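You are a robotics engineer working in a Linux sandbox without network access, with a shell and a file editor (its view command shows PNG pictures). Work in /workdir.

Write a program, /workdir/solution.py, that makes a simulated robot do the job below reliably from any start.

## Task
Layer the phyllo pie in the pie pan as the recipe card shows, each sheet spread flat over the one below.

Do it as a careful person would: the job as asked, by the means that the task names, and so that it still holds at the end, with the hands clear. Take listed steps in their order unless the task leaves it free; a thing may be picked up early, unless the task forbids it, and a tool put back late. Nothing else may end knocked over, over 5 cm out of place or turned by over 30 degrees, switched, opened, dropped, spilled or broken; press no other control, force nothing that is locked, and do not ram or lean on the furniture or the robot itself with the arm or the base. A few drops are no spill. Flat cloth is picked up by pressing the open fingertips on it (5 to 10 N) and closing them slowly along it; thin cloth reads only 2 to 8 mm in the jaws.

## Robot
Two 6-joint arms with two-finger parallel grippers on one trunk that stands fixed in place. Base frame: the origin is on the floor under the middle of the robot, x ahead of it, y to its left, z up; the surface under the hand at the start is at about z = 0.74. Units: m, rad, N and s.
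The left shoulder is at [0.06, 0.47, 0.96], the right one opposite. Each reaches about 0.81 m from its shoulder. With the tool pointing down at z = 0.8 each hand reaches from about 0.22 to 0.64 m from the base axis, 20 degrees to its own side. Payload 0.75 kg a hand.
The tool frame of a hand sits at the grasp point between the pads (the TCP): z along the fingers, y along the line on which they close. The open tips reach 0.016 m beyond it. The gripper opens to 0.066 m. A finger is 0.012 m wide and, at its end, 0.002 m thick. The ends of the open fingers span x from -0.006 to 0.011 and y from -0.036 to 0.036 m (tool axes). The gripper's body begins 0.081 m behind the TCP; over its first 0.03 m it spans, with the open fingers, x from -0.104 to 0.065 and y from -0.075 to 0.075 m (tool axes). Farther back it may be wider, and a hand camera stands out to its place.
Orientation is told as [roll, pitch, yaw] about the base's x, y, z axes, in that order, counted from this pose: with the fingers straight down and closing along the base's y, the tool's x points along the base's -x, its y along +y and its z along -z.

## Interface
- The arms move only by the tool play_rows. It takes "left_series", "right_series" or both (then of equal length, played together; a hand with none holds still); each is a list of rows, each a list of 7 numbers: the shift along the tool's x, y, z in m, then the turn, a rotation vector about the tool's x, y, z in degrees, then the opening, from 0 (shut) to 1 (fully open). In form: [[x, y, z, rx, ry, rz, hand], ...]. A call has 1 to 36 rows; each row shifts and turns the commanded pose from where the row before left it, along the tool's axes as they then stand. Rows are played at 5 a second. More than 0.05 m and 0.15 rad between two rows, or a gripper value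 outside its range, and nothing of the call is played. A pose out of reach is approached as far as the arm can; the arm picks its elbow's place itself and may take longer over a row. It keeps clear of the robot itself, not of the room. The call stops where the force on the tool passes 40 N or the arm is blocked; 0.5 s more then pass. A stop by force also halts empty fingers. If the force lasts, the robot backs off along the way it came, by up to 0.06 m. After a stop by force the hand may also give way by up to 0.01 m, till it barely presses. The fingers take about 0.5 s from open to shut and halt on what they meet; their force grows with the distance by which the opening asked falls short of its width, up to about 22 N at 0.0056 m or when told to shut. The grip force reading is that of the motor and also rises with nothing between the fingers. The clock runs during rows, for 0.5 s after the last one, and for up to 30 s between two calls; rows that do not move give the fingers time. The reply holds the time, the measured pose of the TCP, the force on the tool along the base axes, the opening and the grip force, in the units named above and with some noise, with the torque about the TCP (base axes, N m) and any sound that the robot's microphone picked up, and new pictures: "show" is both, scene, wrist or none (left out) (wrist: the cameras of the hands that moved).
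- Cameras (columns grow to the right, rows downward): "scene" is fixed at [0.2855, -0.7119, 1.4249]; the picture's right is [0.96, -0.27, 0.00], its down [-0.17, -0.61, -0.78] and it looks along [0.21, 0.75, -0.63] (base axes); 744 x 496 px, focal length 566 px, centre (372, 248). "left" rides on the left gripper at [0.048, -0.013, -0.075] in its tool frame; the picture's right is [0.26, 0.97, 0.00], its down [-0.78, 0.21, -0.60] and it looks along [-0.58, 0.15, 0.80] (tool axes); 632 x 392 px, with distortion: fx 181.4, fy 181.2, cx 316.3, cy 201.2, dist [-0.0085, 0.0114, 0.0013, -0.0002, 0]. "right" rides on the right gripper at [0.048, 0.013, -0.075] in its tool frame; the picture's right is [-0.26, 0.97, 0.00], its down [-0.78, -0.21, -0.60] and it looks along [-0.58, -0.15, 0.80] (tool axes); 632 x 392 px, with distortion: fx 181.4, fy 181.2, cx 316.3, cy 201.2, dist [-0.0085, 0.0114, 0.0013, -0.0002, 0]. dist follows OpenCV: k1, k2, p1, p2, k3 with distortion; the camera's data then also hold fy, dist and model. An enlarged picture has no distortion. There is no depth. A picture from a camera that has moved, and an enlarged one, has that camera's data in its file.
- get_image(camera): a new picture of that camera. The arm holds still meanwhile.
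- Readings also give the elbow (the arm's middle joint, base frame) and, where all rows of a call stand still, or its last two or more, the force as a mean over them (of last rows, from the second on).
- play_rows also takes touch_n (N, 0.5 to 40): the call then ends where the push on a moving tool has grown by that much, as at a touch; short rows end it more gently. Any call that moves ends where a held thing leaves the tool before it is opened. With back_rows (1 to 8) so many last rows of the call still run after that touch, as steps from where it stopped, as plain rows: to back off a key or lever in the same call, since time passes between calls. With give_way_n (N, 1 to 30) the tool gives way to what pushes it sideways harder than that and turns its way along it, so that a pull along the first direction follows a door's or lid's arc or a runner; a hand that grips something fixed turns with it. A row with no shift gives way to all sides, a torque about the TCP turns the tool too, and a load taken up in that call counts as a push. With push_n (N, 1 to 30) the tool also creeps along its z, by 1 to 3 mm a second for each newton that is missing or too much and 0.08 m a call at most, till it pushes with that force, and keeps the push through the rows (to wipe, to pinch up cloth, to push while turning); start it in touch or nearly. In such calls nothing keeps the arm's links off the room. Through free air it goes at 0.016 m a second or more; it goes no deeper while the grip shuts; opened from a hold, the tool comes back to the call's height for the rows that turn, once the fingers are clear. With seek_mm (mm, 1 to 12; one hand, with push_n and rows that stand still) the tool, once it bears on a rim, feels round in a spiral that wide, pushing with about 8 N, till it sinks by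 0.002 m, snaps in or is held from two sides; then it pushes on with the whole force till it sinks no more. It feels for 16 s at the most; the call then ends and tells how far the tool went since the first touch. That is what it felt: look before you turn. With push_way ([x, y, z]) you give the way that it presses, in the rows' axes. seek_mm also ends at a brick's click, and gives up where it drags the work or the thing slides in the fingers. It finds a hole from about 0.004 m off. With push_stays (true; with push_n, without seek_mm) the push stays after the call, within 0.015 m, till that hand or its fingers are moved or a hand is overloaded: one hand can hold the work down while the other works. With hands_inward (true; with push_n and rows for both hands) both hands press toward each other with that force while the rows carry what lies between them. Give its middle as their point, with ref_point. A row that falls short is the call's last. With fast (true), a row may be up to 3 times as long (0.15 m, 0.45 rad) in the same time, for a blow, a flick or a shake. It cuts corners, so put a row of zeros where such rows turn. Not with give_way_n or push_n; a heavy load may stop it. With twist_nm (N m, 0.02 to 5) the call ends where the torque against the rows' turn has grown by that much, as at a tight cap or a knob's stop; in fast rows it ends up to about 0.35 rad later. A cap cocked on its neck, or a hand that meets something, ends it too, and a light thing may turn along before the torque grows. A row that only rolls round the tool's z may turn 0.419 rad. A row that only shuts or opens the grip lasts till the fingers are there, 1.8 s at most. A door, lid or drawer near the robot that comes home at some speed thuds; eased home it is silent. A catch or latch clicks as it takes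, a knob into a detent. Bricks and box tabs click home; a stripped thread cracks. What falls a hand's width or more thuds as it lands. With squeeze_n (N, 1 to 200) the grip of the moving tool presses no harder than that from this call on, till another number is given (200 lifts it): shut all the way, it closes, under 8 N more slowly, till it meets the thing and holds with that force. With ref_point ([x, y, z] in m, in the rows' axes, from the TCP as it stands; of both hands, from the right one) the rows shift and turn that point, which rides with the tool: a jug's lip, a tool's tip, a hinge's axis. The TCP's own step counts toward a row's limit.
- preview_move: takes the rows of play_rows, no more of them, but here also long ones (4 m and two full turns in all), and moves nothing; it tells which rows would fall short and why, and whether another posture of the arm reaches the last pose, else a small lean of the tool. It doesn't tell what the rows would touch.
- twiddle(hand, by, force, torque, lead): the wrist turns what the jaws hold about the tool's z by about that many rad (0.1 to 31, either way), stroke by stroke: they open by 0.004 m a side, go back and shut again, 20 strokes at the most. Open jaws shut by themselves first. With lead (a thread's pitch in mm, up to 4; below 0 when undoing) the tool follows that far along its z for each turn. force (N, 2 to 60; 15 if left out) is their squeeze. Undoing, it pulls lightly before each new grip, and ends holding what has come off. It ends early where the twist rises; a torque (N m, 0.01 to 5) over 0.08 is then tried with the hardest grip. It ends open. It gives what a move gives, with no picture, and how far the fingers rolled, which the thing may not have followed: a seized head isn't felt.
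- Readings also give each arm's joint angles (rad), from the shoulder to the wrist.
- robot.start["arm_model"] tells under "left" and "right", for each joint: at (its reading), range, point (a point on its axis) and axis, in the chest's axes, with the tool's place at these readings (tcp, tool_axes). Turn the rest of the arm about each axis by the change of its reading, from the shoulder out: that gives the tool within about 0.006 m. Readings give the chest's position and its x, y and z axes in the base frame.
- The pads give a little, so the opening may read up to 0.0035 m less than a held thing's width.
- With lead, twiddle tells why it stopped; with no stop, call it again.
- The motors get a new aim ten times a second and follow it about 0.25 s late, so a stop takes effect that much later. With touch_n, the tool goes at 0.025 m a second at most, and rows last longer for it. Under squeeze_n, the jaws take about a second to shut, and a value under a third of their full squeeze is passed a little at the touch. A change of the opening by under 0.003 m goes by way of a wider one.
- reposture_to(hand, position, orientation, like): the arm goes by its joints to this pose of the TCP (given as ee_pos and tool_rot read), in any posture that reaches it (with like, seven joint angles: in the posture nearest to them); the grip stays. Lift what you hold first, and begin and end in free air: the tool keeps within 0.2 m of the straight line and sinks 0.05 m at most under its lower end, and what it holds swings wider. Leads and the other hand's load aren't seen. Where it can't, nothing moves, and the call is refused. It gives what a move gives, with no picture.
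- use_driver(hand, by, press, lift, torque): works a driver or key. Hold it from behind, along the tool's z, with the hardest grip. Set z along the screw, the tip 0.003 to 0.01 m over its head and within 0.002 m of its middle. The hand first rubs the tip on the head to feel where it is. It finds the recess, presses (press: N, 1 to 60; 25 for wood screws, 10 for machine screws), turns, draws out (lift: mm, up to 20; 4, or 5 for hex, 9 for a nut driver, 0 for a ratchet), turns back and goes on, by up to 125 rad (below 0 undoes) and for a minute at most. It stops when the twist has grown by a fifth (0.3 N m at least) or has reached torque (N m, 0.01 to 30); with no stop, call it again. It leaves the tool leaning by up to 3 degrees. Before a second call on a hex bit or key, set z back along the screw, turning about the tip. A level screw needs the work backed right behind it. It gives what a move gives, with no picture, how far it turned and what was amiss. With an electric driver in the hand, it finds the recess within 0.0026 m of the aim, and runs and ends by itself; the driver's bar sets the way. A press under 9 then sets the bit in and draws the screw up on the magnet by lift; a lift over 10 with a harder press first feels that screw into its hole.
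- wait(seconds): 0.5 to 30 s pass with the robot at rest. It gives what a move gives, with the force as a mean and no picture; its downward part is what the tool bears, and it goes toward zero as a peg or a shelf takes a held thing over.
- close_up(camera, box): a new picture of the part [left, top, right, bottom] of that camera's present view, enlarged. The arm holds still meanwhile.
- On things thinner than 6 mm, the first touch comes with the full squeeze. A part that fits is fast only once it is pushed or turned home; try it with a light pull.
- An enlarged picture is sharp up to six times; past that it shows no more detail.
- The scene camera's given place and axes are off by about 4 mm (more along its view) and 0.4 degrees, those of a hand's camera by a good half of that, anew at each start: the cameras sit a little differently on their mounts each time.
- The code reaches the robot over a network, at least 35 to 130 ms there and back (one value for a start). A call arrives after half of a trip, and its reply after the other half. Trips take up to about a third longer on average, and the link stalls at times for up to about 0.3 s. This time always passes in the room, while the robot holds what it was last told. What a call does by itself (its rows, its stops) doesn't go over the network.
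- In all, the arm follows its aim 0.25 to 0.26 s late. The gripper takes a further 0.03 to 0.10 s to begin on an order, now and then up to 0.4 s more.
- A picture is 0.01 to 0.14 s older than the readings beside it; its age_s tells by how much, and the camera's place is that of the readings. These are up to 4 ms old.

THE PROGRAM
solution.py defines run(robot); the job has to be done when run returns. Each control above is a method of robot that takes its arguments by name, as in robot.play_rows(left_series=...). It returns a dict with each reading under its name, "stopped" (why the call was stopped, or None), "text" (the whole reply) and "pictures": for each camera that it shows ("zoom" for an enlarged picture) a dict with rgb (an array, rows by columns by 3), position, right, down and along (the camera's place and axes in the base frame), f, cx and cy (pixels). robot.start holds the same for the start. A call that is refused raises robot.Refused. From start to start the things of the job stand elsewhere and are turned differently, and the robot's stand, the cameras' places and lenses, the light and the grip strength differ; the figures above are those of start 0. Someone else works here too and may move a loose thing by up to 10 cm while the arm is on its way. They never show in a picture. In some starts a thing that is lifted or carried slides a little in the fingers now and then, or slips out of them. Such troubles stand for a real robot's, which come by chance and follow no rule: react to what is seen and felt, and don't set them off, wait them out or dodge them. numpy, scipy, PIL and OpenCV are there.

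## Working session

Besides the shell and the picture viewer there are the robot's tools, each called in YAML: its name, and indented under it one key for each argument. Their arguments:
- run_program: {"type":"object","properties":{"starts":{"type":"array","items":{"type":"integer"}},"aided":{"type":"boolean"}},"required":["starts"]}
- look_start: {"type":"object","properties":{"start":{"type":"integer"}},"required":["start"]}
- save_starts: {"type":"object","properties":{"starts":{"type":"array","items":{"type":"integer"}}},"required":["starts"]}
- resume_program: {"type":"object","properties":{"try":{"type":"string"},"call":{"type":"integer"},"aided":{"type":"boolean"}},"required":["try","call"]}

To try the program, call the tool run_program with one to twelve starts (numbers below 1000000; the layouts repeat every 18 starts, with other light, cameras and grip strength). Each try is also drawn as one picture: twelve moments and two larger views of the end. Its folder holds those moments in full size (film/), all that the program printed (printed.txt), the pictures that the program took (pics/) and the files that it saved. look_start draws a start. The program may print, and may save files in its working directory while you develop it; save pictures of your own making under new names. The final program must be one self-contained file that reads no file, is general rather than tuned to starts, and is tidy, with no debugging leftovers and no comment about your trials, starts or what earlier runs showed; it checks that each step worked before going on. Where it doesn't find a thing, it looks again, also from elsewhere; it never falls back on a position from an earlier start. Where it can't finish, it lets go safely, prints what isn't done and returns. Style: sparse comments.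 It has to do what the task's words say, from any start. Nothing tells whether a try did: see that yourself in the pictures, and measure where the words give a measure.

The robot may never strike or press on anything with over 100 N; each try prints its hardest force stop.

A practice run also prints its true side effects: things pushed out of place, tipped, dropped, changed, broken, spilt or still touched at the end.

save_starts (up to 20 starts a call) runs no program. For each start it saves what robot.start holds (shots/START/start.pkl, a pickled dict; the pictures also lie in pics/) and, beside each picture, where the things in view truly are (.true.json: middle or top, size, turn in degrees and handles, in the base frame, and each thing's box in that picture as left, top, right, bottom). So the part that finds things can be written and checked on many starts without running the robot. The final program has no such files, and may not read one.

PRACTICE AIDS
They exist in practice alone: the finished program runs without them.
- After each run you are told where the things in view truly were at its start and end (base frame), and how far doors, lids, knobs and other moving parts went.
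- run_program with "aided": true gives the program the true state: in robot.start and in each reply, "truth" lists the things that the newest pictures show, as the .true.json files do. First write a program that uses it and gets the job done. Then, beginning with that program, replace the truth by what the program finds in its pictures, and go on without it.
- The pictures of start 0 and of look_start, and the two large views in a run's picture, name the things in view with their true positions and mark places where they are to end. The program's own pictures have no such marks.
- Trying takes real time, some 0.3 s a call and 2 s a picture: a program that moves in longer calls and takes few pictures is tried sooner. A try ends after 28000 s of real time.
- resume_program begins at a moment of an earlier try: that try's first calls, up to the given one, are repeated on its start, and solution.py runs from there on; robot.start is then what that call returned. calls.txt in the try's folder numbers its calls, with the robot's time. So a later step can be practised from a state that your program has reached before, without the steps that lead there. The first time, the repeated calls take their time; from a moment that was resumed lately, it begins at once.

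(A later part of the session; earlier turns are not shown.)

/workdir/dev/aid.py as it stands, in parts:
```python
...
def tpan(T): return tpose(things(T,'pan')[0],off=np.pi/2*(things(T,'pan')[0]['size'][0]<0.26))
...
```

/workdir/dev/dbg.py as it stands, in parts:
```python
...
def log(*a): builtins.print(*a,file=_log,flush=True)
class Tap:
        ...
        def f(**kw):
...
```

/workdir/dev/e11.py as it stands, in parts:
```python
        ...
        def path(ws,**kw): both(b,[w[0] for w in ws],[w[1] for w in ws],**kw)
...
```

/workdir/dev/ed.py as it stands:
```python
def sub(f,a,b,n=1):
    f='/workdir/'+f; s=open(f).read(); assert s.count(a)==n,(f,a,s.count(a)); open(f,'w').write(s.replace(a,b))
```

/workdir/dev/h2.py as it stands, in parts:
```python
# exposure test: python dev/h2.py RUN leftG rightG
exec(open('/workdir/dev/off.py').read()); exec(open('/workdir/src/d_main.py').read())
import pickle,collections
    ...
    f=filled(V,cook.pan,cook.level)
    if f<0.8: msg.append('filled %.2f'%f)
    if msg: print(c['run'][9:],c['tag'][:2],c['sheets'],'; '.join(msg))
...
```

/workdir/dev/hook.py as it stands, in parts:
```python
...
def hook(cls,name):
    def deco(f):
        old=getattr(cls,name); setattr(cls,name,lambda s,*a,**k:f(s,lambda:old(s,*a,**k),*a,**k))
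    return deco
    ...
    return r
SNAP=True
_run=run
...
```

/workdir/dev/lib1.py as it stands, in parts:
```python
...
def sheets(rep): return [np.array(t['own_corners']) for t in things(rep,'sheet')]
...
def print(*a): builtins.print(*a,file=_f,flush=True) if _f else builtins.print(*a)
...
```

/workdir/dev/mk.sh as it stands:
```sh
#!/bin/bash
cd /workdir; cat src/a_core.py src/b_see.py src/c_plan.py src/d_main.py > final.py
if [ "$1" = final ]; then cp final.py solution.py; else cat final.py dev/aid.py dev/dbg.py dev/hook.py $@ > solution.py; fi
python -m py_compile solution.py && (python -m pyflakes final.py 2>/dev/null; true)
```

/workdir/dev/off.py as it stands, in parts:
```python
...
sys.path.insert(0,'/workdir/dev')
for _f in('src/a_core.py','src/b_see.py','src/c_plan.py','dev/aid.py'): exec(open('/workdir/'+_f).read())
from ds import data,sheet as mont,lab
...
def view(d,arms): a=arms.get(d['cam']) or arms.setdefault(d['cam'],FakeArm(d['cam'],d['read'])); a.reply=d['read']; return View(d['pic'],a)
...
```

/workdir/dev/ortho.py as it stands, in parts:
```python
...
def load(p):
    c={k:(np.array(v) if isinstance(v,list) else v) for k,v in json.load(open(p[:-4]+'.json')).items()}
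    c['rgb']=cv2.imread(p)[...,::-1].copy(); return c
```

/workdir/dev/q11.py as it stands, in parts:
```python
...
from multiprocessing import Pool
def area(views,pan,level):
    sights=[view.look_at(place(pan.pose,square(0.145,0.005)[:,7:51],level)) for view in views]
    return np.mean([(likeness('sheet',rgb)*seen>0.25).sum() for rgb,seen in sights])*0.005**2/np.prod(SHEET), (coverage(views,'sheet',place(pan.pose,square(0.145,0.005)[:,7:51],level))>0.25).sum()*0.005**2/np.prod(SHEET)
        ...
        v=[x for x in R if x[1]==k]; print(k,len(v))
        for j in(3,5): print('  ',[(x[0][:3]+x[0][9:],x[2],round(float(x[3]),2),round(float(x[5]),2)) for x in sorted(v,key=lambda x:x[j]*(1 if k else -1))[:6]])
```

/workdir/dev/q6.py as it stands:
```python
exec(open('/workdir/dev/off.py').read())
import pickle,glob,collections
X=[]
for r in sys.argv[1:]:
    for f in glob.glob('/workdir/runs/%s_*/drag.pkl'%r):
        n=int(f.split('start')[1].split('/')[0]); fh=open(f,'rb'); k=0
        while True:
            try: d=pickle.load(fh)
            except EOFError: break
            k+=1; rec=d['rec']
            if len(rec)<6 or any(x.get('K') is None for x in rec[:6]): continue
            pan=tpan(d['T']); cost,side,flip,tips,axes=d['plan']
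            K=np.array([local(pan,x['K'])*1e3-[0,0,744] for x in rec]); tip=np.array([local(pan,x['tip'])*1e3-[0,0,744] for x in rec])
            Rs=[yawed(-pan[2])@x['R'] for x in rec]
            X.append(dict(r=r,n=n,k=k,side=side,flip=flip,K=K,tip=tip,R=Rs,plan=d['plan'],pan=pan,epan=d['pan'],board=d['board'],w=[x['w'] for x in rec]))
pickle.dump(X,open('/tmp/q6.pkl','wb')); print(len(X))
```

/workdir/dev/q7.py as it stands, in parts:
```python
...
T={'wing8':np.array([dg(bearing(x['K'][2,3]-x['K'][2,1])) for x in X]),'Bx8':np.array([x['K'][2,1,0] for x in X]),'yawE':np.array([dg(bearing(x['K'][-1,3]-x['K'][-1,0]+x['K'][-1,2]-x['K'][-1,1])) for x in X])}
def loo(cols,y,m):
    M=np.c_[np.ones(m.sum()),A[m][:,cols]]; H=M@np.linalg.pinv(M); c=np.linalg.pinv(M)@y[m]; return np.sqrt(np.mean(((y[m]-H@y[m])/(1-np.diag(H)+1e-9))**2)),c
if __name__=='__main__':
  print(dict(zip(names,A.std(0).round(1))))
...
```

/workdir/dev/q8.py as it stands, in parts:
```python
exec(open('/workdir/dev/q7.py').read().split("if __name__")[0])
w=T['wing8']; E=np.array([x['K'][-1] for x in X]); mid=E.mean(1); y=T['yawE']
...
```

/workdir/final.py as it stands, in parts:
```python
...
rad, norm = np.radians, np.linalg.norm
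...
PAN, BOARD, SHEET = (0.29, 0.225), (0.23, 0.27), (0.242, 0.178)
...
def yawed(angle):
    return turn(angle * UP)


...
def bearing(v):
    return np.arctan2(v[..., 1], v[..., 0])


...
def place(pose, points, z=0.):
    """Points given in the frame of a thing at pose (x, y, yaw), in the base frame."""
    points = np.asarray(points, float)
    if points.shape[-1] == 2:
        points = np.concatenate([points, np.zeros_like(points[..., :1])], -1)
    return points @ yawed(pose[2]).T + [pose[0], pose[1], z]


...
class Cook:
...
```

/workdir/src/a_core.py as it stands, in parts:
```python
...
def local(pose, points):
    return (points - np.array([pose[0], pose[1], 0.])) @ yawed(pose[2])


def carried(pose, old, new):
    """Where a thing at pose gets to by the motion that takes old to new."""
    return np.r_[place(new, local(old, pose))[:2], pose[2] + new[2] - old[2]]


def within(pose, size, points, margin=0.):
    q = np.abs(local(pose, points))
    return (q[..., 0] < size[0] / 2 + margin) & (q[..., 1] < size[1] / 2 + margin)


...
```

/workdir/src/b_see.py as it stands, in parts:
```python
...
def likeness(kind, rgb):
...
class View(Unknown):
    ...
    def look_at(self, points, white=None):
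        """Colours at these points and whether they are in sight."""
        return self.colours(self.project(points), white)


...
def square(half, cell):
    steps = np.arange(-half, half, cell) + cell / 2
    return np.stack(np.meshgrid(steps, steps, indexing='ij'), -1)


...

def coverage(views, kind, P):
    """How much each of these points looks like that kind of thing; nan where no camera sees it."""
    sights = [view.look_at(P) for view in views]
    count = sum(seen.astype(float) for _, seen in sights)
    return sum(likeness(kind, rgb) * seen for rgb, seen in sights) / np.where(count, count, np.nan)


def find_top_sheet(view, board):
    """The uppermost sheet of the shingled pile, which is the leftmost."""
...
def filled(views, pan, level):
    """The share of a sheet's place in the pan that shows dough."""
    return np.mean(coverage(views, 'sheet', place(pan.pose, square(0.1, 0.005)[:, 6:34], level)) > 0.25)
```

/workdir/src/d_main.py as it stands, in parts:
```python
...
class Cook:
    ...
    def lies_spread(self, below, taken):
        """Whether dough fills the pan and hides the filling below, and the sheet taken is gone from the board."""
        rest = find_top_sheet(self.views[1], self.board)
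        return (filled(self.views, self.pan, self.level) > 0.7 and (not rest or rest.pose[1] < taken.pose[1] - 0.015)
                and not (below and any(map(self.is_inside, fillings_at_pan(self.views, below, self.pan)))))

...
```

View /tmp/m.png

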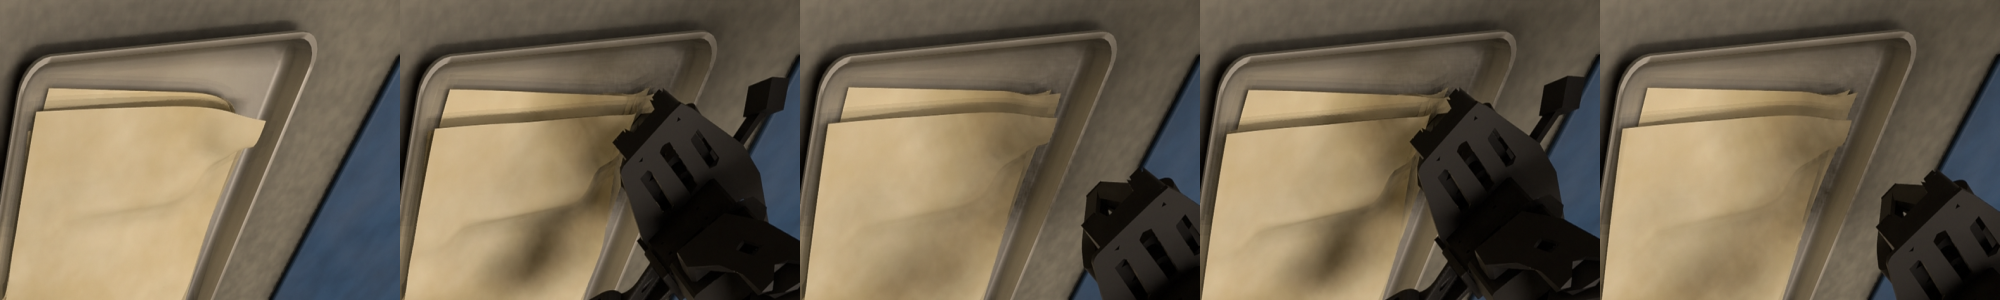

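```bash
cd /workdir && export OMP_NUM_THREADS=1 OPENBLAS_NUM_THREADS=1 && python dev/q6.py 037 038 039 042 043 045 057; cat > dev/q12.py <<'E'
exec(open('/workdir/dev/q7.py').read().split("if __name__")[0])
ex={'bite':[ (yawed(-rad(f['y0'])).T@np.zeros(3)).sum()+norm(x['tip'][0]-x['K'][0,0]) for x,f in zip(X,Fs)],'bite13':[norm(x['tip'][4]-x['K'][4,0]) for x in X],
 'tipz13':[x['tip'][4][2] for x in X],'Az13':[x['K'][4,0,2] for x in X],'ns13':[dg(np.arccos(-x['flip']*x['R'][4][2,1])) for x in X],'nb13':[dg(bearing(-x['flip']*x['R'][4][:,1])) for x in X],
 'slackD':[242-norm(x['K'][4,0]-x['K'][4,3]) for x in X],'slackB':[178-norm(x['K'][4,0]-x['K'][4,1]) for x in X],'AxE':[x['K'][-1,0,0] for x in X],'AyE':[x['K'][-1,0,1] for x in X],'third':[x['k']==3 for x in X],'wing8':T['wing8']}
names+=list(ex); A=np.c_[A,np.array(list(ex.values()),float).T]
y=np.array([x['K'][-1,0,2] for x in X]); print(np.percentile(y,(5,25,50,75,95,100)))
print({n:round(np.corrcoef(A[:,j],y)[0,1],2) for j,n in enumerate(names) if abs(np.corrcoef(A[:,j],y)[0,1])>0.2})
print({n:(A[:,names.index(n)].mean().round(),A[:,names.index(n)].std().round()) for n in ex})
m=np.ones(len(X),bool); cols=[]
for _ in range(7):
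    j=min((j for j in range(len(names)) if j not in cols),key=lambda j:loo(cols+[j],y,m)[0]); cols.append(j); e,c=loo(cols,y,m); print('   %.1f'%e,' '.join('%s %.2f'%(names[j],v) for j,v in zip(cols,c[1:])))
E
python dev/q12.py | sed 's/np.float64//g'
```

```text
190
[ 0.  5. 11. 19. 32. 63.]
{'flip': (0.24), 'k': (0.41), 'first': (-0.28), 'gap': (0.25), 'tz': (0.3), 'tipz13': (0.34), 'Az13': (0.31), 'slackD': (0.37), 'slackB': (0.37), 'third': (0.42)}
{'bite': ((23.0), (3.0)), 'bite13': ((23.0), (3.0)), 'tipz13': ((30.0), (5.0)), 'Az13': ((45.0), (6.0)), 'ns13': ((48.0), (9.0)), 'nb13': ((-35.0), (8.0)), 'slackD': ((11.0), (11.0)), 'slackB': ((6.0), (12.0)), 'AxE': ((-118.0), (9.0)), 'AyE': ((83.0), (28.0)), 'third': ((0.0), (0.0)), 'wing8': ((24.0), (11.0))}
   9.7 third 10.40
   9.0 third 10.64 slackB 0.35
   8.9 third 9.07 slackB 0.34 Az13 0.28
   8.8 third 8.02 slackB 0.34 Az13 0.32 flip 2.74
   8.7 third 8.12 slackB 0.32 Az13 0.31 flip 2.64 nb4 0.27
   8.7 third 8.61 slackB 0.29 Az13 0.23 flip 3.01 nb4 0.32 ns13 0.14
   8.7 third 7.44 slackB 0.30 Az13 -0.02 flip 3.09 nb4 0.27 ns13 0.20 tipz13 0.38
```

```bash
cd /workdir && export OMP_NUM_THREADS=1 OPENBLAS_NUM_THREADS=1 && python - <<'E'
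import sys; sys.path.insert(0,'dev')
from ed import sub
sub('src/b_see.py','''def coverage(views, kind, P):
    """How much each of these points looks like that kind of thing; nan where no camera sees it."""
    sights = [view.look_at(P) for view in views]
    count = sum(seen.astype(float) for _, seen in sights)
    return sum(likeness(kind, rgb) * seen for rgb, seen in sights) / np.where(count, count, np.nan)


''','')
sub('src/b_see.py','''    """The share of a sheet's place in the pan that shows dough."""
    return np.mean(coverage(views, 'sheet', place(pan.pose, square(0.1, 0.005)[:, 6:34], level)) > 0.25)''','''    """The area of dough that shows in the pan, in sheets."""
    sights = [view.look_at(place(pan.pose, square(0.145, 0.005)[:, 7:51], level)) for view in views]
    dough = sum((likeness('sheet', rgb) - 0.25) * seen for rgb, seen in sights) > 0
    return dough.sum() * 0.005 ** 2 / np.prod(SHEET)''')
sub('src/d_main.py',"self.level) > 0.7 and","self.level) > 0.85 and")
sub('dev/h2.py',"if f<0.8: msg","if f<0.95 and not [t for t in c['F'] if ('butter' if c['sheets']==1 else 'feta') in t['name'] and c['sheets']<3]: msg")
sub('dev/hook.py',"SNAP=True","SNAP=False")
E
(python dev/h2.py 042 0 0; python dev/h2.py 038 196 170; python dev/h2.py 042 196 196) > /tmp/a.txt & (python dev/h2.py 039 0 0;  python dev/h2.py 039 170 196; python dev/h2.py 039 80 80) > /tmp/b.txt; wait; cat /tmp/a.txt /tmp/b.txt | grep "filled\|Counter\|ROOM\|SHEET\|unsup" | cut -c1-100
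```

```text
Counter({'loose': 184, 'pan': 130, 'sheet': 80, 'room': 12})
41 06 1 loose butter 1 of 2; filled 0.94
45 06 1 SHEET 11,14,0.6
45 11 1 SHEET 10,14,0.7
45 15 1 SHEET 10,14,0.7
45 21 2 SHEET 13,14,1.1
45 26 2 SHEET 13,14,0.9; pan feta 2 of 1
45 30 2 SHEET 12,15,0.9
53 21 2 filled 0.92
53 40 3 filled 0.71
Counter({'loose': 184, 'pan': 135, 'sheet': 81, 'room': 12})
Counter({'loose': 184, 'pan': 130, 'sheet': 80, 'room': 12})
42 06 1 filled 0.82
Counter({'loose': 192, 'pan': 139, 'sheet': 84, 'room': 12})
Counter({'loose': 192, 'pan': 139, 'sheet': 84, 'room': 12})
42 06 1 filled 0.82
Counter({'loose': 192, 'pan': 139, 'sheet': 84, 'room': 12})
```

```bash
cd /workdir && export OMP_NUM_THREADS=1 OPENBLAS_NUM_THREADS=1 && python - <<'E'
import sys; sys.path.insert(0,'dev')
from ed import sub
sub('src/b_see.py','''    """The area of dough that shows in the pan, in sheets."""''','''    """The area of dough that shows in the pan, in sheets; what is too bright to show a colour counts too."""''')
sub('src/b_see.py',"sum((likeness('sheet', rgb) - 0.25) * seen for","sum((likeness('sheet', rgb) + (rgb[..., 1] > 1.58) - 0.25) * seen for")
s=open('dev/q11.py').read()
s=s[:s.index('def area')]+"def area(*a): return 0,filled(*a)\n"+s[s.index('def one'):]
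open('dev/q11.py','w').write(s.replace("for j in(3,5)","for j in(3,)"))
E
python dev/h2.py 038 196 196 | grep "filled"; python dev/q11.py 038 039 052 057; dev/mk.sh final; python -m pyflakes solution.py; awk 'length>120' solution.py | wc -l; awk 'length>125' solution.py
```

```text
0 42
   [('057196', 1, 0.21, 0.21), ('052179', 1, 0.08, 0.08), ('057195', 1, 0.07, 0.07), ('03840', 1, 0.06, 0.06), ('03933', 1, 0.06, 0.06), ('03949', 1, 0.05, 0.05)]
1 41
   [('052135', 0.72, 0.72, 0.72), ('03942', 0.88, 0.82, 0.82), ('03949', 1.0, 0.99, 0.99), ('03939', 1.0, 0.99, 0.99), ('03848', 1.0, 1.01, 1.01), ('03948', 1.0, 1.01, 1.01)]
2 41
   [('057165', 1.0, 1.01, 1.01), ('057194', 1.0, 1.03, 1.03), ('03948', 1.0, 1.06, 1.06), ('03839', 1.0, 1.07, 1.07), ('03939', 1.0, 1.07, 1.07), ('03846', 1.0, 1.08, 1.08)]
3 40
   [('057165', 1.0, 1.0, 1.0), ('03839', 1.0, 1.09, 1.09), ('057189', 1.0, 1.11, 1.11), ('052176', 1.0, 1.12, 1.12), ('03943', 1.0, 1.14, 1.14), ('052162', 1.0, 1.14, 1.14)]
7
python3.13: No module named pyflakes
```

```bash
cd /workdir && cat > dev/unused.py <<'E'
import ast,re,collections
s=open('/workdir/solution.py').read(); t=ast.parse(s); uses=collections.Counter(); defs=set()
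for n in ast.walk(t):
    if isinstance(n,ast.Name): (uses.update([n.id]) if isinstance(n.ctx,ast.Load) else defs.add(n.id))
    elif isinstance(n,ast.Attribute): (uses.update([n.attr]) if isinstance(n.ctx,ast.Load) else defs.add(n.attr))
    elif isinstance(n,(ast.FunctionDef,ast.ClassDef)): defs.add(n.name)
    elif isinstance(n,ast.alias): defs.add(n.asname or n.name)
print('unused',sorted(d for d in defs if not uses[d]))
for f in ast.walk(t):
    if isinstance(f,ast.FunctionDef):
        L={n.id for n in ast.walk(f) if isinstance(n,ast.Name) and isinstance(n.ctx,ast.Load)}; S={n.id for n in ast.walk(f) if isinstance(n,ast.Name) and isinstance(n.ctx,ast.Store)}|{a.arg for a in f.args.args}
        if S-L-{'_','self'}: print(f.name,S-L-{'_','self'})
E
python dev/unused.py; awk 'length>120' solution.py | cut -c1-130; grep -n "open(\|pickle\|truth" solution.py
```

```text
unused ['_', 'carried', 'run']
SIZES = {'pan': (0.284, 0.219, RIM - TABLE), 'board': (*BOARD, 0.015), 'sheet': (*SHEET, 0.001), 'mat': (0.2, 0.2, 0.008),
        return np.c_[points, self.underside(P) + self.thickness * ~(side_shows & (self.kind in SOLID_COLOURED))], normals
    return (edge - ENTRY * e + low, under + low, under + 0.002 * e + 0.766 * UP, edge + (BITE + 0.003) * e + GRIP_Z * UP)
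                + weights[i] * ((np.maximum(twist, -0.6 * twist) / rad(16 if i else 25)) ** 2 + (steeper / rad(30)) ** 2))
        closing = [(at_tip(tip + 0.003 * UP * (w < 0.6), R, w * JAW, plan.flip), R, w) for w in (0.6, 0.45, 0.3, 0.15, 0.)]
            cost = {(item, offset): best_grip(item, beside[item], self.pan.pose, self.board.pose, self.slot(offset)).cost
            pairs = min((list(zip(items, order)) for order in permutations(free)), key=lambda ps: sum(map(cost.get, ps)))
```

run_program:
  starts: [200,201,202,203,204,205,206,207,208,209,210,211]

```text
start 200: the program ran to its end; ended at 244 s after 144 calls; force stops 0; side effects: none; picture: runs/060_start200/film.png
truly, at the start (base frame, m): half phyllo sheet middle [0.453, -0.386, 0.77], its own corners [[0.372, -0.26, 0.763], [0.309, -0.427, 0.763], [0.536, -0.512, 0.77], [0.598, -0.345, 0.77]], 100% lying open; half phyllo sheet middle [0.465, -0.353, 0.77], its own corners [[0.384, -0.228, 0.762], [0.321, -0.394, 0.763], [0.548, -0.479, 0.771], [0.61, -0.312, 0.77]], 100% lying open; half phyllo sheet middle [0.478, -0.32, 0.77], its own corners [[0.396, -0.195, 0.762], [0.333, -0.361, 0.764], [0.56, -0.446, 0.771], [0.622, -0.279, 0.77]], 100% lying open; butter pat middle [0.304, 0.285, 0.745], turned 121.0 degrees; butter pat middle [0.556, 0.136, 0.753], turned 13.0 degrees; feta slice middle [0.357, 0.146, 0.751], turned -82.0 degrees; feta slice middle [0.428, 0.342, 0.75], turned -125.0 degrees; pie pan middle [0.455, -0.034, 0.752], turned -90.0 degrees; dough board middle [0.484, -0.36, 0.755], turned -111.0 degrees; filling board middle [0.489, 0.208, 0.744], turned -97.0 degrees
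truly, at the end (base frame, m): half phyllo sheet middle [0.455, -0.045, 0.755], its own corners [[0.339, 0.05, 0.756], [0.329, -0.125, 0.744], [0.569, -0.14, 0.744], [0.58, 0.036, 0.748]], 100% lying open; half phyllo sheet middle [0.459, -0.036, 0.748], its own corners [[0.34, 0.051, 0.755], [0.342, -0.125, 0.744], [0.577, -0.125, 0.745], [0.578, 0.053, 0.744]], 100% lying open; half phyllo sheet middle [0.463, -0.039, 0.744], its own corners [[0.345, 0.055, 0.745], [0.338, -0.123, 0.744], [0.581, -0.133, 0.744], [0.587, 0.045, 0.744]], 100% lying open; pie pan middle [0.455, -0.034, 0.752], turned -90.0 degrees
The pie is layered.

start 201: the program ran to its end; ended at 254 s after 143 calls; force stops 0; side effects: none; picture: runs/060_start201/film.png
truly, at the start (base frame, m): half phyllo sheet middle [0.518, -0.382, 0.77], its own corners [[0.376, -0.333, 0.763], [0.429, -0.503, 0.763], [0.66, -0.431, 0.77], [0.607, -0.261, 0.77]], 100% lying open; half phyllo sheet middle [0.507, -0.349, 0.77], its own corners [[0.366, -0.299, 0.762], [0.418, -0.469, 0.763], [0.65, -0.398, 0.771], [0.597, -0.228, 0.77]], 100% lying open; half phyllo sheet middle [0.497, -0.315, 0.77], its own corners [[0.356, -0.266, 0.762], [0.408, -0.436, 0.764], [0.639, -0.364, 0.771], [0.586, -0.194, 0.77]], 100% lying open; butter pat middle [0.624, 0.325, 0.753], turned 116.0 degrees; butter pat middle [0.519, 0.26, 0.753], turned 132.0 degrees; feta slice middle [0.625, 0.246, 0.753], turned 126.0 degrees; feta slice middle [0.361, 0.304, 0.745], turned -155.0 degrees; pie pan middle [0.516, -0.031, 0.752], turned -88.0 degrees; dough board middle [0.526, -0.343, 0.755], turned -73.0 degrees
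truly, at the end (base frame, m): half phyllo sheet middle [0.516, -0.039, 0.754], its own corners [[0.395, 0.048, 0.758], [0.397, -0.128, 0.744], [0.638, -0.125, 0.744], [0.633, 0.051, 0.746]], 100% lying open; half phyllo sheet middle [0.523, -0.03, 0.748], its own corners [[0.395, 0.043, 0.757], [0.417, -0.132, 0.744], [0.652, -0.104, 0.749], [0.632, 0.072, 0.746]], 100% lying open; half phyllo sheet middle [0.536, -0.025, 0.745], its own corners [[0.406, 0.05, 0.749], [0.424, -0.126, 0.744], [0.66, -0.101, 0.759], [0.647, 0.076, 0.744]], 100% lying open; pie pan middle [0.516, -0.031, 0.752], turned -88.0 degrees
The pie is layered.

start 202: the program ran to its end; ended at 282 s after 163 calls; force stops 0; side effects: none; picture: runs/060_start202/film.png
truly, at the start (base frame, m): half phyllo sheet middle [0.448, -0.257, 0.77], its own corners [[0.317, -0.184, 0.763], [0.339, -0.36, 0.763], [0.579, -0.33, 0.77], [0.557, -0.153, 0.77]], 100% lying open; half phyllo sheet middle [0.443, -0.222, 0.77], its own corners [[0.313, -0.149, 0.762], [0.335, -0.325, 0.763], [0.575, -0.295, 0.771], [0.553, -0.119, 0.77]], 100% lying open; half phyllo sheet middle [0.439, -0.187, 0.77], its own corners [[0.309, -0.114, 0.762], [0.331, -0.291, 0.764], [0.571, -0.26, 0.771], [0.548, -0.084, 0.77]], 100% lying open; butter pat middle [0.503, 0.251, 0.753], turned 78.0 degrees; butter pat middle [0.529, 0.296, 0.753], turned 130.0 degrees; feta slice middle [0.575, 0.424, 0.753], turned 29.0 degrees; feta slice middle [0.314, 0.313, 0.745], turned 118.0 degrees; pie pan middle [0.451, 0.083, 0.752], turned -92.0 degrees; dough board middle [0.463, -0.22, 0.755], turned -83.0 degrees; filling board middle [0.486, 0.369, 0.744], turned -123.0 degrees; recipe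 card middle [0.781, 0.095, 0.873], turned -92.0 degrees
truly, at the end (base frame, m): half phyllo sheet middle [0.456, 0.086, 0.756], its own corners [[0.334, 0.169, 0.77], [0.339, -0.006, 0.75], [0.578, 0.001, 0.744], [0.575, 0.178, 0.749]], 100% lying open; half phyllo sheet middle [0.451, 0.083, 0.749], its own corners [[0.333, 0.169, 0.77], [0.329, -0.002, 0.749], [0.567, -0.01, 0.744], [0.573, 0.168, 0.745]], 100% lying open; half phyllo sheet middle [0.449, 0.093, 0.745], its own corners [[0.327, 0.174, 0.761], [0.331, -0.001, 0.744], [0.574, 0.009, 0.744], [0.566, 0.185, 0.752]], 100% lying open; pie pan middle [0.451, 0.083, 0.752], turned -92.0 degrees
The pie is layered.

start 203: the program ran to its end; ended at 275 s after 160 calls; force stops 0; side effects: none; picture: runs/060_start203/film.png
truly, at the start (base frame, m): half phyllo sheet middle [0.387, -0.363, 0.77], its own corners [[0.263, -0.279, 0.763], [0.27, -0.457, 0.763], [0.512, -0.447, 0.77], [0.504, -0.269, 0.77]], 100% lying open; half phyllo sheet middle [0.385, -0.328, 0.77], its own corners [[0.262, -0.245, 0.762], [0.269, -0.422, 0.763], [0.51, -0.412, 0.771], [0.503, -0.234, 0.77]], 100% lying open; half phyllo sheet middle [0.384, -0.293, 0.77], its own corners [[0.26, -0.21, 0.762], [0.267, -0.387, 0.764], [0.509, -0.377, 0.771], [0.501, -0.199, 0.77]], 100% lying open; butter pat middle [0.285, 0.137, 0.745], turned -105.0 degrees; butter pat middle [0.583, 0.34, 0.753], turned -33.0 degrees; feta slice middle [0.321, 0.291, 0.745], turned -64.0 degrees; feta slice middle [0.578, 0.145, 0.753], turned -166.0 degrees; pie pan middle [0.472, -0.052, 0.752], turned -90.0 degrees; dough board middle [0.405, -0.327, 0.755], turned -88.0 degrees; filling board middle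 [0.511, 0.243, 0.744], turned -91.0 degrees
truly, at the end (base frame, m): half phyllo sheet middle [0.468, -0.062, 0.755], its own corners [[0.358, 0.036, 0.769], [0.341, -0.137, 0.744], [0.581, -0.161, 0.759], [0.596, 0.014, 0.745]], 100% lying open; half phyllo sheet middle [0.473, -0.052, 0.749], its own corners [[0.348, 0.028, 0.757], [0.359, -0.147, 0.745], [0.597, -0.134, 0.751], [0.588, 0.043, 0.744]], 100% lying open; half phyllo sheet middle [0.477, -0.057, 0.744], its own corners [[0.355, 0.03, 0.749], [0.356, -0.147, 0.744], [0.599, -0.145, 0.744], [0.597, 0.033, 0.744]], 100% lying open; pie pan middle [0.472, -0.052, 0.752], turned -90.0 degrees
The pie is layered.

start 204: the program ran to its end; ended at 62 s after 48 calls; force stops 0; side effects: none; picture: runs/060_start204/film.png
truly, at the start (base frame, m): half phyllo sheet middle [0.429, -0.298, 0.77], its own corners [[0.354, -0.169, 0.763], [0.284, -0.333, 0.763], [0.506, -0.428, 0.77], [0.576, -0.264, 0.77]], 100% lying open; half phyllo sheet middle [0.443, -0.266, 0.77], its own corners [[0.368, -0.137, 0.762], [0.297, -0.301, 0.763], [0.52, -0.396, 0.771], [0.59, -0.232, 0.77]], 100% lying open; half phyllo sheet middle [0.457, -0.234, 0.77], its own corners [[0.381, -0.105, 0.762], [0.311, -0.268, 0.764], [0.533, -0.364, 0.771], [0.603, -0.2, 0.77]], 100% lying open; butter pat middle [0.442, 0.459, 0.745], turned -168.0 degrees; butter pat middle [0.336, 0.234, 0.745], turned -144.0 degrees; feta slice middle [0.513, 0.338, 0.753], turned 178.0 degrees; feta slice middle [0.306, 0.332, 0.745], turned -75.0 degrees; pie pan middle [0.418, 0.052, 0.752], turned -89.0 degrees; dough board middle [0.461, -0.274, 0.755], turned -113.0 degrees; filling board middle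 [0.511, 0.304, 0.744], turned -94.0 degrees
truly, at the end (base frame, m): half phyllo sheet middle [0.429, -0.298, 0.77], its own corners [[0.354, -0.169, 0.762], [0.284, -0.332, 0.763], [0.506, -0.428, 0.77], [0.576, -0.264, 0.77]], 100% lying open; half phyllo sheet middle [0.443, -0.264, 0.77], its own corners [[0.368, -0.135, 0.762], [0.297, -0.299, 0.763], [0.52, -0.394, 0.771], [0.59, -0.231, 0.77]], 100% lying open; half phyllo sheet middle [0.352, 0.049, 0.747], its own corners [[0.35, 0.129, 0.752], [0.369, -0.029, 0.749], [0.451, -0.034, 0.744], [0.439, 0.143, 0.744]], 71% lying open; butter pat middle [0.442, 0.459, 0.745], turned -168.0 degrees; butter pat middle [0.336, 0.234, 0.745], turned -144.0 degrees; feta slice middle [0.513, 0.338, 0.753], turned 178.0 degrees; feta slice middle [0.306, 0.332, 0.745], turned -75.0 degrees; pie pan middle [0.418, 0.052, 0.752], turned -89.0 degrees
Stopped: cannot see the sheet lie spread in the pan. Not done: sheet, butter, sheet, feta, sheet.

start 205: the program ran to its end; ended at 317 s after 181 calls; force stops 0; side effects: none; picture: runs/060_start205/film.png
truly, at the start (base frame, m): half phyllo sheet middle [0.467, -0.316, 0.77], its own corners [[0.326, -0.266, 0.763], [0.378, -0.436, 0.763], [0.609, -0.366, 0.77], [0.558, -0.196, 0.77]], 100% lying open; half phyllo sheet middle [0.457, -0.283, 0.77], its own corners [[0.317, -0.232, 0.762], [0.367, -0.403, 0.763], [0.599, -0.333, 0.771], [0.548, -0.163, 0.77]], 100% lying open; half phyllo sheet middle [0.447, -0.249, 0.77], its own corners [[0.306, -0.199, 0.762], [0.357, -0.369, 0.764], [0.589, -0.299, 0.771], [0.538, -0.129, 0.77]], 100% lying open; butter pat middle [0.365, 0.248, 0.745], turned 52.0 degrees; butter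 pat middle [0.49, 0.256, 0.753], turned -131.0 degrees; feta slice middle [0.443, 0.485, 0.745], turned 97.0 degrees; feta slice middle [0.648, 0.344, 0.75], turned -1.0 degrees; pie pan middle [0.434, 0.039, 0.752], turned -84.0 degrees; dough board middle [0.476, -0.277, 0.755], turned -73.0 degrees; filling board middle [0.524, 0.347, 0.744], turned -82.0 degrees
truly, at the end (base frame, m): half phyllo sheet middle [0.429, 0.036, 0.754], its own corners [[0.302, 0.108, 0.774], [0.319, -0.065, 0.745], [0.559, -0.037, 0.745], [0.538, 0.138, 0.745]], 100% lying open; half phyllo sheet middle [0.423, 0.032, 0.748], its own corners [[0.308, 0.11, 0.772], [0.307, -0.06, 0.745], [0.544, -0.053, 0.744], [0.538, 0.125, 0.745]], 100% lying open; half phyllo sheet middle [0.438, 0.035, 0.744], its own corners [[0.307, 0.106, 0.752], [0.329, -0.069, 0.744], [0.57, -0.037, 0.744], [0.546, 0.14, 0.744]], 100% lying open; pie pan middle [0.434, 0.039, 0.752], turned -84.0 degrees
The pie is layered.

start 206: the program ran to its end; ended at 254 s after 145 calls; force stops 0; side effects: none; picture: runs/060_start206/film.png
truly, at the start (base frame, m): half phyllo sheet middle [0.523, -0.358, 0.77], its own corners [[0.407, -0.262, 0.763], [0.397, -0.44, 0.763], [0.639, -0.454, 0.77], [0.649, -0.276, 0.77]], 100% lying open; half phyllo sheet middle [0.525, -0.323, 0.77], its own corners [[0.41, -0.227, 0.762], [0.399, -0.405, 0.763], [0.641, -0.419, 0.771], [0.651, -0.241, 0.77]], 100% lying open; half phyllo sheet middle [0.526, -0.288, 0.77], its own corners [[0.412, -0.192, 0.762], [0.401, -0.37, 0.764], [0.643, -0.384, 0.771], [0.653, -0.206, 0.77]], 100% lying open; butter pat middle [0.358, 0.191, 0.75], turned -44.0 degrees; butter pat middle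 [0.405, 0.131, 0.753], turned -3.0 degrees; feta slice middle [0.404, 0.354, 0.75], turned 81.0 degrees; feta slice middle [0.526, 0.308, 0.753], turned -128.0 degrees; pie pan middle [0.506, -0.039, 0.752], turned -92.0 degrees; filling board middle [0.469, 0.235, 0.744], turned -81.0 degrees; dough board middle [0.545, -0.324, 0.755], turned -93.0 degrees
truly, at the end (base frame, m): half phyllo sheet middle [0.502, -0.042, 0.754], its own corners [[0.383, 0.05, 0.754], [0.381, -0.127, 0.745], [0.621, -0.132, 0.744], [0.624, 0.044, 0.744]], 100% lying open; half phyllo sheet middle [0.499, -0.047, 0.748], its own corners [[0.389, 0.054, 0.75], [0.371, -0.123, 0.744], [0.608, -0.149, 0.748], [0.628, 0.028, 0.744]], 100% lying open; half phyllo sheet middle [0.507, -0.039, 0.744], its own corners [[0.38, 0.041, 0.747], [0.392, -0.137, 0.744], [0.635, -0.119, 0.744], [0.622, 0.058, 0.744]], 100% lying open; pie pan middle [0.506, -0.039, 0.752], turned -92.0 degrees
The pie is layered.

start 207: the program ran to its end; ended at 254 s after 145 calls; force stops 0; side effects: none; picture: runs/060_start207/film.png
truly, at the start (base frame, m): half phyllo sheet middle [0.419, -0.274, 0.77], its own corners [[0.321, -0.162, 0.763], [0.283, -0.336, 0.763], [0.519, -0.387, 0.77], [0.557, -0.213, 0.77]], 100% lying open; half phyllo sheet middle [0.427, -0.24, 0.77], its own corners [[0.328, -0.128, 0.762], [0.29, -0.302, 0.763], [0.527, -0.353, 0.771], [0.564, -0.179, 0.77]], 100% lying open; half phyllo sheet middle [0.434, -0.206, 0.77], its own corners [[0.336, -0.094, 0.762], [0.298, -0.267, 0.764], [0.534, -0.319, 0.771], [0.572, -0.145, 0.77]], 100% lying open; butter pat middle [0.422, 0.287, 0.753], turned 123.0 degrees; butter pat middle [0.341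, 0.454, 0.749], turned 131.0 degrees; feta slice middle [0.561, 0.405, 0.75], turned 12.0 degrees; feta slice middle [0.541, 0.29, 0.753], turned 178.0 degrees; pie pan middle [0.492, 0.047, 0.752], turned -89.0 degrees; dough board middle [0.446, -0.244, 0.755], turned -102.0 degrees; filling board middle [0.45, 0.359, 0.744], turned -75.0 degrees; recipe card middle [0.759, -0.056, 0.873], turned -90.0 degrees
truly, at the end (base frame, m): half phyllo sheet middle [0.495, 0.053, 0.754], its own corners [[0.371, 0.136, 0.765], [0.378, -0.04, 0.745], [0.619, -0.03, 0.744], [0.611, 0.146, 0.744]], 100% lying open; half phyllo sheet middle [0.489, 0.045, 0.747], its own corners [[0.375, 0.134, 0.763], [0.368, -0.04, 0.744], [0.606, -0.046, 0.744], [0.608, 0.132, 0.745]], 100% lying open; half phyllo sheet middle [0.489, 0.042, 0.744], its own corners [[0.366, 0.129, 0.748], [0.368, -0.048, 0.744], [0.611, -0.045, 0.744], [0.609, 0.133, 0.744]], 100% lying open; pie pan middle [0.492, 0.047, 0.752], turned -89.0 degrees
The pie is layered.

start 208: the program ran to its end; ended at 339 s after 200 calls; force stops 0; side effects: none; picture: runs/060_start208/film.png
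truly, at the start (base frame, m): half phyllo sheet middle [0.472, -0.262, 0.77], its own corners [[0.387, -0.138, 0.763], [0.33, -0.307, 0.763], [0.558, -0.385, 0.77], [0.616, -0.217, 0.77]], 100% lying open; half phyllo sheet middle [0.484, -0.229, 0.77], its own corners [[0.399, -0.106, 0.762], [0.341, -0.274, 0.763], [0.57, -0.352, 0.771], [0.627, -0.184, 0.77]], 100% lying open; half phyllo sheet middle [0.495, -0.195, 0.77], its own corners [[0.41, -0.072, 0.762], [0.352, -0.241, 0.764], [0.581, -0.319, 0.771], [0.639, -0.151, 0.77]], 100% lying open; butter pat middle [0.449, 0.283, 0.753], turned -161.0 degrees; butter pat middle [0.602, 0.287, 0.745], turned -123.0 degrees; feta slice middle [0.561, 0.392, 0.751], turned 132.0 degrees; feta slice middle [0.371, 0.487, 0.75], turned -51.0 degrees; pie pan middle [0.534, 0.085, 0.752], turned -97.0 degrees; filling board middle [0.441, 0.361, 0.744], turned -90.0 degrees; dough board middle [0.503, -0.235, 0.755], turned -109.0 degrees
truly, at the end (base frame, m): half phyllo sheet middle [0.537, 0.078, 0.756], its own corners [[0.427, 0.18, 0.765], [0.407, 0.005, 0.746], [0.646, -0.024, 0.744], [0.666, 0.152, 0.744]], 100% lying open; half phyllo sheet middle [0.536, 0.089, 0.749], its own corners [[0.419, 0.176, 0.765], [0.415, 0.003, 0.745], [0.653, -0.004, 0.745], [0.658, 0.174, 0.745]], 100% lying open; half phyllo sheet middle [0.536, 0.089, 0.745], its own corners [[0.425, 0.183, 0.763], [0.409, 0.009, 0.744], [0.651, -0.009, 0.744], [0.664, 0.169, 0.744]], 100% lying open; pie pan middle [0.534, 0.085, 0.752], turned -97.0 degrees
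The pie is layered.

start 209: the program ran to its end; ended at 283 s after 159 calls; force stops 0; side effects: none; picture: runs/060_start209/film.png
truly, at the start (base frame, m): half phyllo sheet middle [0.527, -0.33, 0.77], its own corners [[0.388, -0.275, 0.763], [0.433, -0.447, 0.763], [0.667, -0.385, 0.77], [0.622, -0.213, 0.77]], 100% lying open; half phyllo sheet middle [0.518, -0.297, 0.77], its own corners [[0.379, -0.241, 0.762], [0.424, -0.413, 0.763], [0.658, -0.352, 0.771], [0.613, -0.179, 0.77]], 100% lying open; half phyllo sheet middle [0.509, -0.263, 0.77], its own corners [[0.37, -0.207, 0.762], [0.415, -0.379, 0.764], [0.649, -0.318, 0.771], [0.604, -0.146, 0.77]], 100% lying open; butter pat middle [0.554, 0.422, 0.745], turned 11.0 degrees; butter pat middle [0.571, 0.327, 0.753], turned 43.0 degrees; feta slice middle [0.344, 0.305, 0.745], turned -21.0 degrees; feta slice middle [0.44, 0.23, 0.753], turned 20.0 degrees; pie pan middle [0.472, 0.032, 0.752], turned -88.0 degrees; filling board middle [0.5, 0.27, 0.744], turned -90.0 degrees; dough board middle [0.538, -0.291, 0.755], turned -75.0 degrees
truly, at the end (base frame, m): half phyllo sheet middle [0.478, 0.042, 0.755], its own corners [[0.35, 0.108, 0.775], [0.374, -0.064, 0.748], [0.611, -0.027, 0.744], [0.582, 0.145, 0.756]], 100% lying open; half phyllo sheet middle [0.474, 0.034, 0.748], its own corners [[0.351, 0.112, 0.761], [0.361, -0.062, 0.745], [0.599, -0.047, 0.745], [0.587, 0.131, 0.744]], 100% lying open; half phyllo sheet middle [0.477, 0.021, 0.744], its own corners [[0.355, 0.109, 0.747], [0.357, -0.069, 0.744], [0.6, -0.067, 0.744], [0.598, 0.111, 0.744]], 100% lying open; pie pan middle [0.472, 0.033, 0.752], turned -88.0 degrees
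The pie is layered.

start 210: the program ran to its end; ended at 254 s after 142 calls; force stops 0; side effects: none; picture: runs/060_start210/film.png
truly, at the start (base frame, m): half phyllo sheet middle [0.41, -0.205, 0.77], its own corners [[0.315, -0.09, 0.763], [0.271, -0.262, 0.763], [0.505, -0.321, 0.77], [0.549, -0.149, 0.77]], 100% lying open; half phyllo sheet middle [0.418, -0.171, 0.77], its own corners [[0.324, -0.056, 0.762], [0.28, -0.228, 0.763], [0.514, -0.287, 0.771], [0.558, -0.115, 0.77]], 100% lying open; half phyllo sheet middle [0.427, -0.137, 0.77], its own corners [[0.332, -0.022, 0.762], [0.288, -0.194, 0.764], [0.523, -0.254, 0.771], [0.566, -0.081, 0.77]], 100% lying open; butter pat middle [0.361, 0.54, 0.753], turned -16.0 degrees; butter pat middle [0.265, 0.289, 0.745], turned -98.0 degrees; feta slice middle [0.438, 0.557, 0.753], turned 153.0 degrees; feta slice middle [0.423, 0.345, 0.751], turned -144.0 degrees; pie pan middle [0.4, 0.123, 0.752], turned 90.0 degrees; filling board middle [0.398, 0.458, 0.744], turned -76.0 degrees; dough board middle [0.438, -0.176, 0.755], turned -104.0 degrees; recipe card middle [0.726, 0.161, 0.873], turned -84.0 degrees
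truly, at the end (base frame, m): half phyllo sheet middle [0.403, 0.124, 0.755], its own corners [[0.283, 0.208, 0.773], [0.284, 0.035, 0.744], [0.525, 0.038, 0.744], [0.521, 0.215, 0.745]], 100% lying open; half phyllo sheet middle [0.406, 0.125, 0.748], its own corners [[0.287, 0.204, 0.768], [0.293, 0.031, 0.745], [0.529, 0.041, 0.744], [0.522, 0.219, 0.744]], 100% lying open; half phyllo sheet middle [0.403, 0.127, 0.745], its own corners [[0.278, 0.201, 0.762], [0.29, 0.027, 0.744], [0.532, 0.049, 0.744], [0.516, 0.227, 0.744]], 100% lying open; pie pan middle [0.4, 0.123, 0.752], turned 90.0 degrees
The pie is layered.

start 211: the program ran to its end; ended at 284 s after 165 calls; force stops 0; side effects: none; picture: runs/060_start211/film.png
truly, at the start (base frame, m): half phyllo sheet middle [0.479, -0.186, 0.77], its own corners [[0.339, -0.133, 0.763], [0.387, -0.304, 0.763], [0.62, -0.239, 0.77], [0.572, -0.067, 0.77]], 100% lying open; half phyllo sheet middle [0.47, -0.152, 0.77], its own corners [[0.33, -0.099, 0.762], [0.378, -0.27, 0.763], [0.611, -0.205, 0.771], [0.562, -0.033, 0.77]], 100% lying open; half phyllo sheet middle [0.46, -0.118, 0.77], its own corners [[0.32, -0.065, 0.762], [0.368, -0.237, 0.764], [0.601, -0.171, 0.771], [0.553, 0.0, 0.77]], 100% lying open; butter pat middle [0.391, 0.333, 0.753], turned -59.0 degrees; butter pat middle [0.378, 0.539, 0.749], turned 2.0 degrees; feta slice middle [0.311, 0.43, 0.753], turned 143.0 degrees; feta slice middle [0.435, 0.435, 0.753], turned -124.0 degrees; pie pan middle [0.45, 0.163, 0.752], turned -94.0 degrees; filling board middle [0.372, 0.422, 0.744], turned -91.0 degrees; dough board middle [0.489, -0.147, 0.755], turned -74.0 degrees
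truly, at the end (base frame, m): half phyllo sheet middle [0.455, 0.15, 0.758], its own corners [[0.353, 0.257, 0.769], [0.321, 0.084, 0.757], [0.559, 0.043, 0.765], [0.589, 0.215, 0.744]], 100% lying open; half phyllo sheet middle [0.45, 0.155, 0.75], its own corners [[0.34, 0.251, 0.766], [0.323, 0.08, 0.747], [0.558, 0.053, 0.751], [0.58, 0.229, 0.745]], 100% lying open; half phyllo sheet middle [0.455, 0.158, 0.744], its own corners [[0.341, 0.256, 0.75], [0.327, 0.079, 0.744], [0.569, 0.06, 0.744], [0.583, 0.238, 0.744]], 100% lying open; pie pan middle [0.45, 0.163, 0.752], turned -94.0 degrees
The pie is layered.
```

```bash
cd /workdir && sed -n 1,26p runs/060_start204/calls.txt | tr '\n' ';'; python - <<'E'
import sys; sys.path.insert(0,'dev')
from ed import sub
s=open('src/a_core.py').read(); i=s.index('def carried'); j=s.index('def within'); open('src/a_core.py','w').write(s[:i]+s[j:])
E
cat > dev/one.py <<'E'

# first sheet only, snapshots after every drag call
RECIPE=('sheet',); SNAP=True
_drag1=Cook.drag
def _d(s,plan):
    r=_drag1(s,plan); d=None
    with open('drag.pkl','rb') as f:
        while True:
            try: d=pickle.load(f)
            except EOFError: break
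    pan=tpan(d['T'])
    for x in d['rec']:
        if x['K'] is not None: log('   ',(local(pan,x['K'])*1e3-[0,0,744]).round().astype(int).tolist(),'tip',(local(pan,x['tip'])*1e3-[0,0,744]).round().astype(int))
    return r
Cook.drag=_d
E
dev/mk.sh dev/one.py
```

```text
1 1.2 s reposture_to;2 2.4 s play_rows;3 3.9 s reposture_to;4 5.1 s play_rows;5 5.2 s get_image;6 5.3 s get_image;7 10.4 s reposture_to;8 12.2 s play_rows;9 12.4 s get_image;10 14.2 s play_rows;11 14.3 s get_image;12 15.9 s play_rows;13 17.5 s play_rows;14 21.0 s play_rows;15 22.0 s play_rows;16 22.1 s get_image;17 25.6 s play_rows;18 29.8 s play_rows;19 32.6 s play_rows;20 34.6 s play_rows;21 36.4 s play_rows;22 38.5 s play_rows;23 40.4 s reposture_to;24 41.4 s play_rows;25 41.5 s get_image;26 41.6 s get_image;
```

run_program:
  starts: [204]
  aided: true

```text
start 204: the program ran to its end; ended at 63 s after 55 calls; force stops 0; side effects: none; picture: runs/061_start204/film.png
truly, at the start (base frame, m): half phyllo sheet middle [0.429, -0.298, 0.77], its own corners [[0.354, -0.169, 0.763], [0.284, -0.333, 0.763], [0.506, -0.428, 0.77], [0.576, -0.264, 0.77]], 100% lying open; half phyllo sheet middle [0.443, -0.266, 0.77], its own corners [[0.368, -0.137, 0.762], [0.297, -0.301, 0.763], [0.52, -0.396, 0.771], [0.59, -0.232, 0.77]], 100% lying open; half phyllo sheet middle [0.457, -0.234, 0.77], its own corners [[0.381, -0.105, 0.762], [0.311, -0.268, 0.764], [0.533, -0.364, 0.771], [0.603, -0.2, 0.77]], 100% lying open; butter pat middle [0.442, 0.459, 0.745], turned -168.0 degrees; butter pat middle [0.336, 0.234, 0.745], turned -144.0 degrees; feta slice middle [0.513, 0.338, 0.753], turned 178.0 degrees; feta slice middle [0.306, 0.332, 0.745], turned -75.0 degrees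; pie pan middle [0.418, 0.052, 0.752], turned -89.0 degrees; dough board middle [0.461, -0.274, 0.755], turned -113.0 degrees; filling board middle [0.511, 0.304, 0.744], turned -94.0 degrees
truly, at the end (base frame, m): half phyllo sheet middle [0.429, -0.297, 0.77], its own corners [[0.355, -0.167, 0.762], [0.283, -0.33, 0.761], [0.504, -0.427, 0.77], [0.576, -0.264, 0.77]], 100% lying open; half phyllo sheet middle [0.443, -0.262, 0.77], its own corners [[0.371, -0.131, 0.763], [0.297, -0.293, 0.76], [0.516, -0.394, 0.771], [0.591, -0.232, 0.77]], 100% lying open; half phyllo sheet middle [0.352, 0.056, 0.747], its own corners [[0.361, 0.129, 0.745], [0.357, -0.029, 0.745], [0.448, -0.03, 0.744], [0.444, 0.148, 0.744]], 70% lying open; butter pat middle [0.442, 0.459, 0.745], turned -168.0 degrees; butter pat middle [0.336, 0.234, 0.745], turned -144.0 degrees; feta slice middle [0.513, 0.338, 0.753], turned 178.0 degrees; feta slice middle [0.306, 0.332, 0.745], turned -75.0 degrees; pie pan middle [0.418, 0.052, 0.752], turned -89.0 degrees
Stopped: cannot see the sheet lie spread in the pan. Not done: sheet.
```

```bash
cd /workdir && cat runs/061_start204/log.txt | cut -c1-150
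```

```text
room pan -2,2,1 board ? mat ?
    [[-39, -159, 54], [-116, -313, 22], [103, -415, 27], [178, -253, 26]] tip [ -17 -172   40]
    [[-2, -127, 157], [-115, -198, 46], [77, -340, 27], [175, -191, 22]] tip [  16 -137  138]
    [[-29, 14, 140], [-113, -92, 34], [111, -177, -4], [168, -14, 14]] tip [ -7  10 122]
    [[-91, 63, 78], [-170, -59, 35], [61, -106, 1], [77, 71, 0]] tip [-70  61  59]
    [[-103, 72, 51], [-84, 7, 93], [26, -86, 0], [31, 88, 21]] tip [-90  74  27]
    [[-95, 79, 65], [-80, -58, 44], [29, -83, 0], [28, 96, 0]] tip [-114   52   39]
    [[-56, 78, 1], [-62, -80, 1], [29, -83, 0], [28, 96, 0]] tip [-113   55  142]
  OUTLOOK 3
sheet r+1 c 21 s6,42 g2,35 e50,58 sw-2 w1.3-1.2 => open 0.70 short -156 mid -15,3 yaw 5 z [1 1 0 0] f0.77
Stopped: cannot see the sheet lie spread in the pan. Not done: sheet.
end t 63 0.70 -15,3 5 | 1.00 5,-349 -25 | 1.00 20,-315 -26
```

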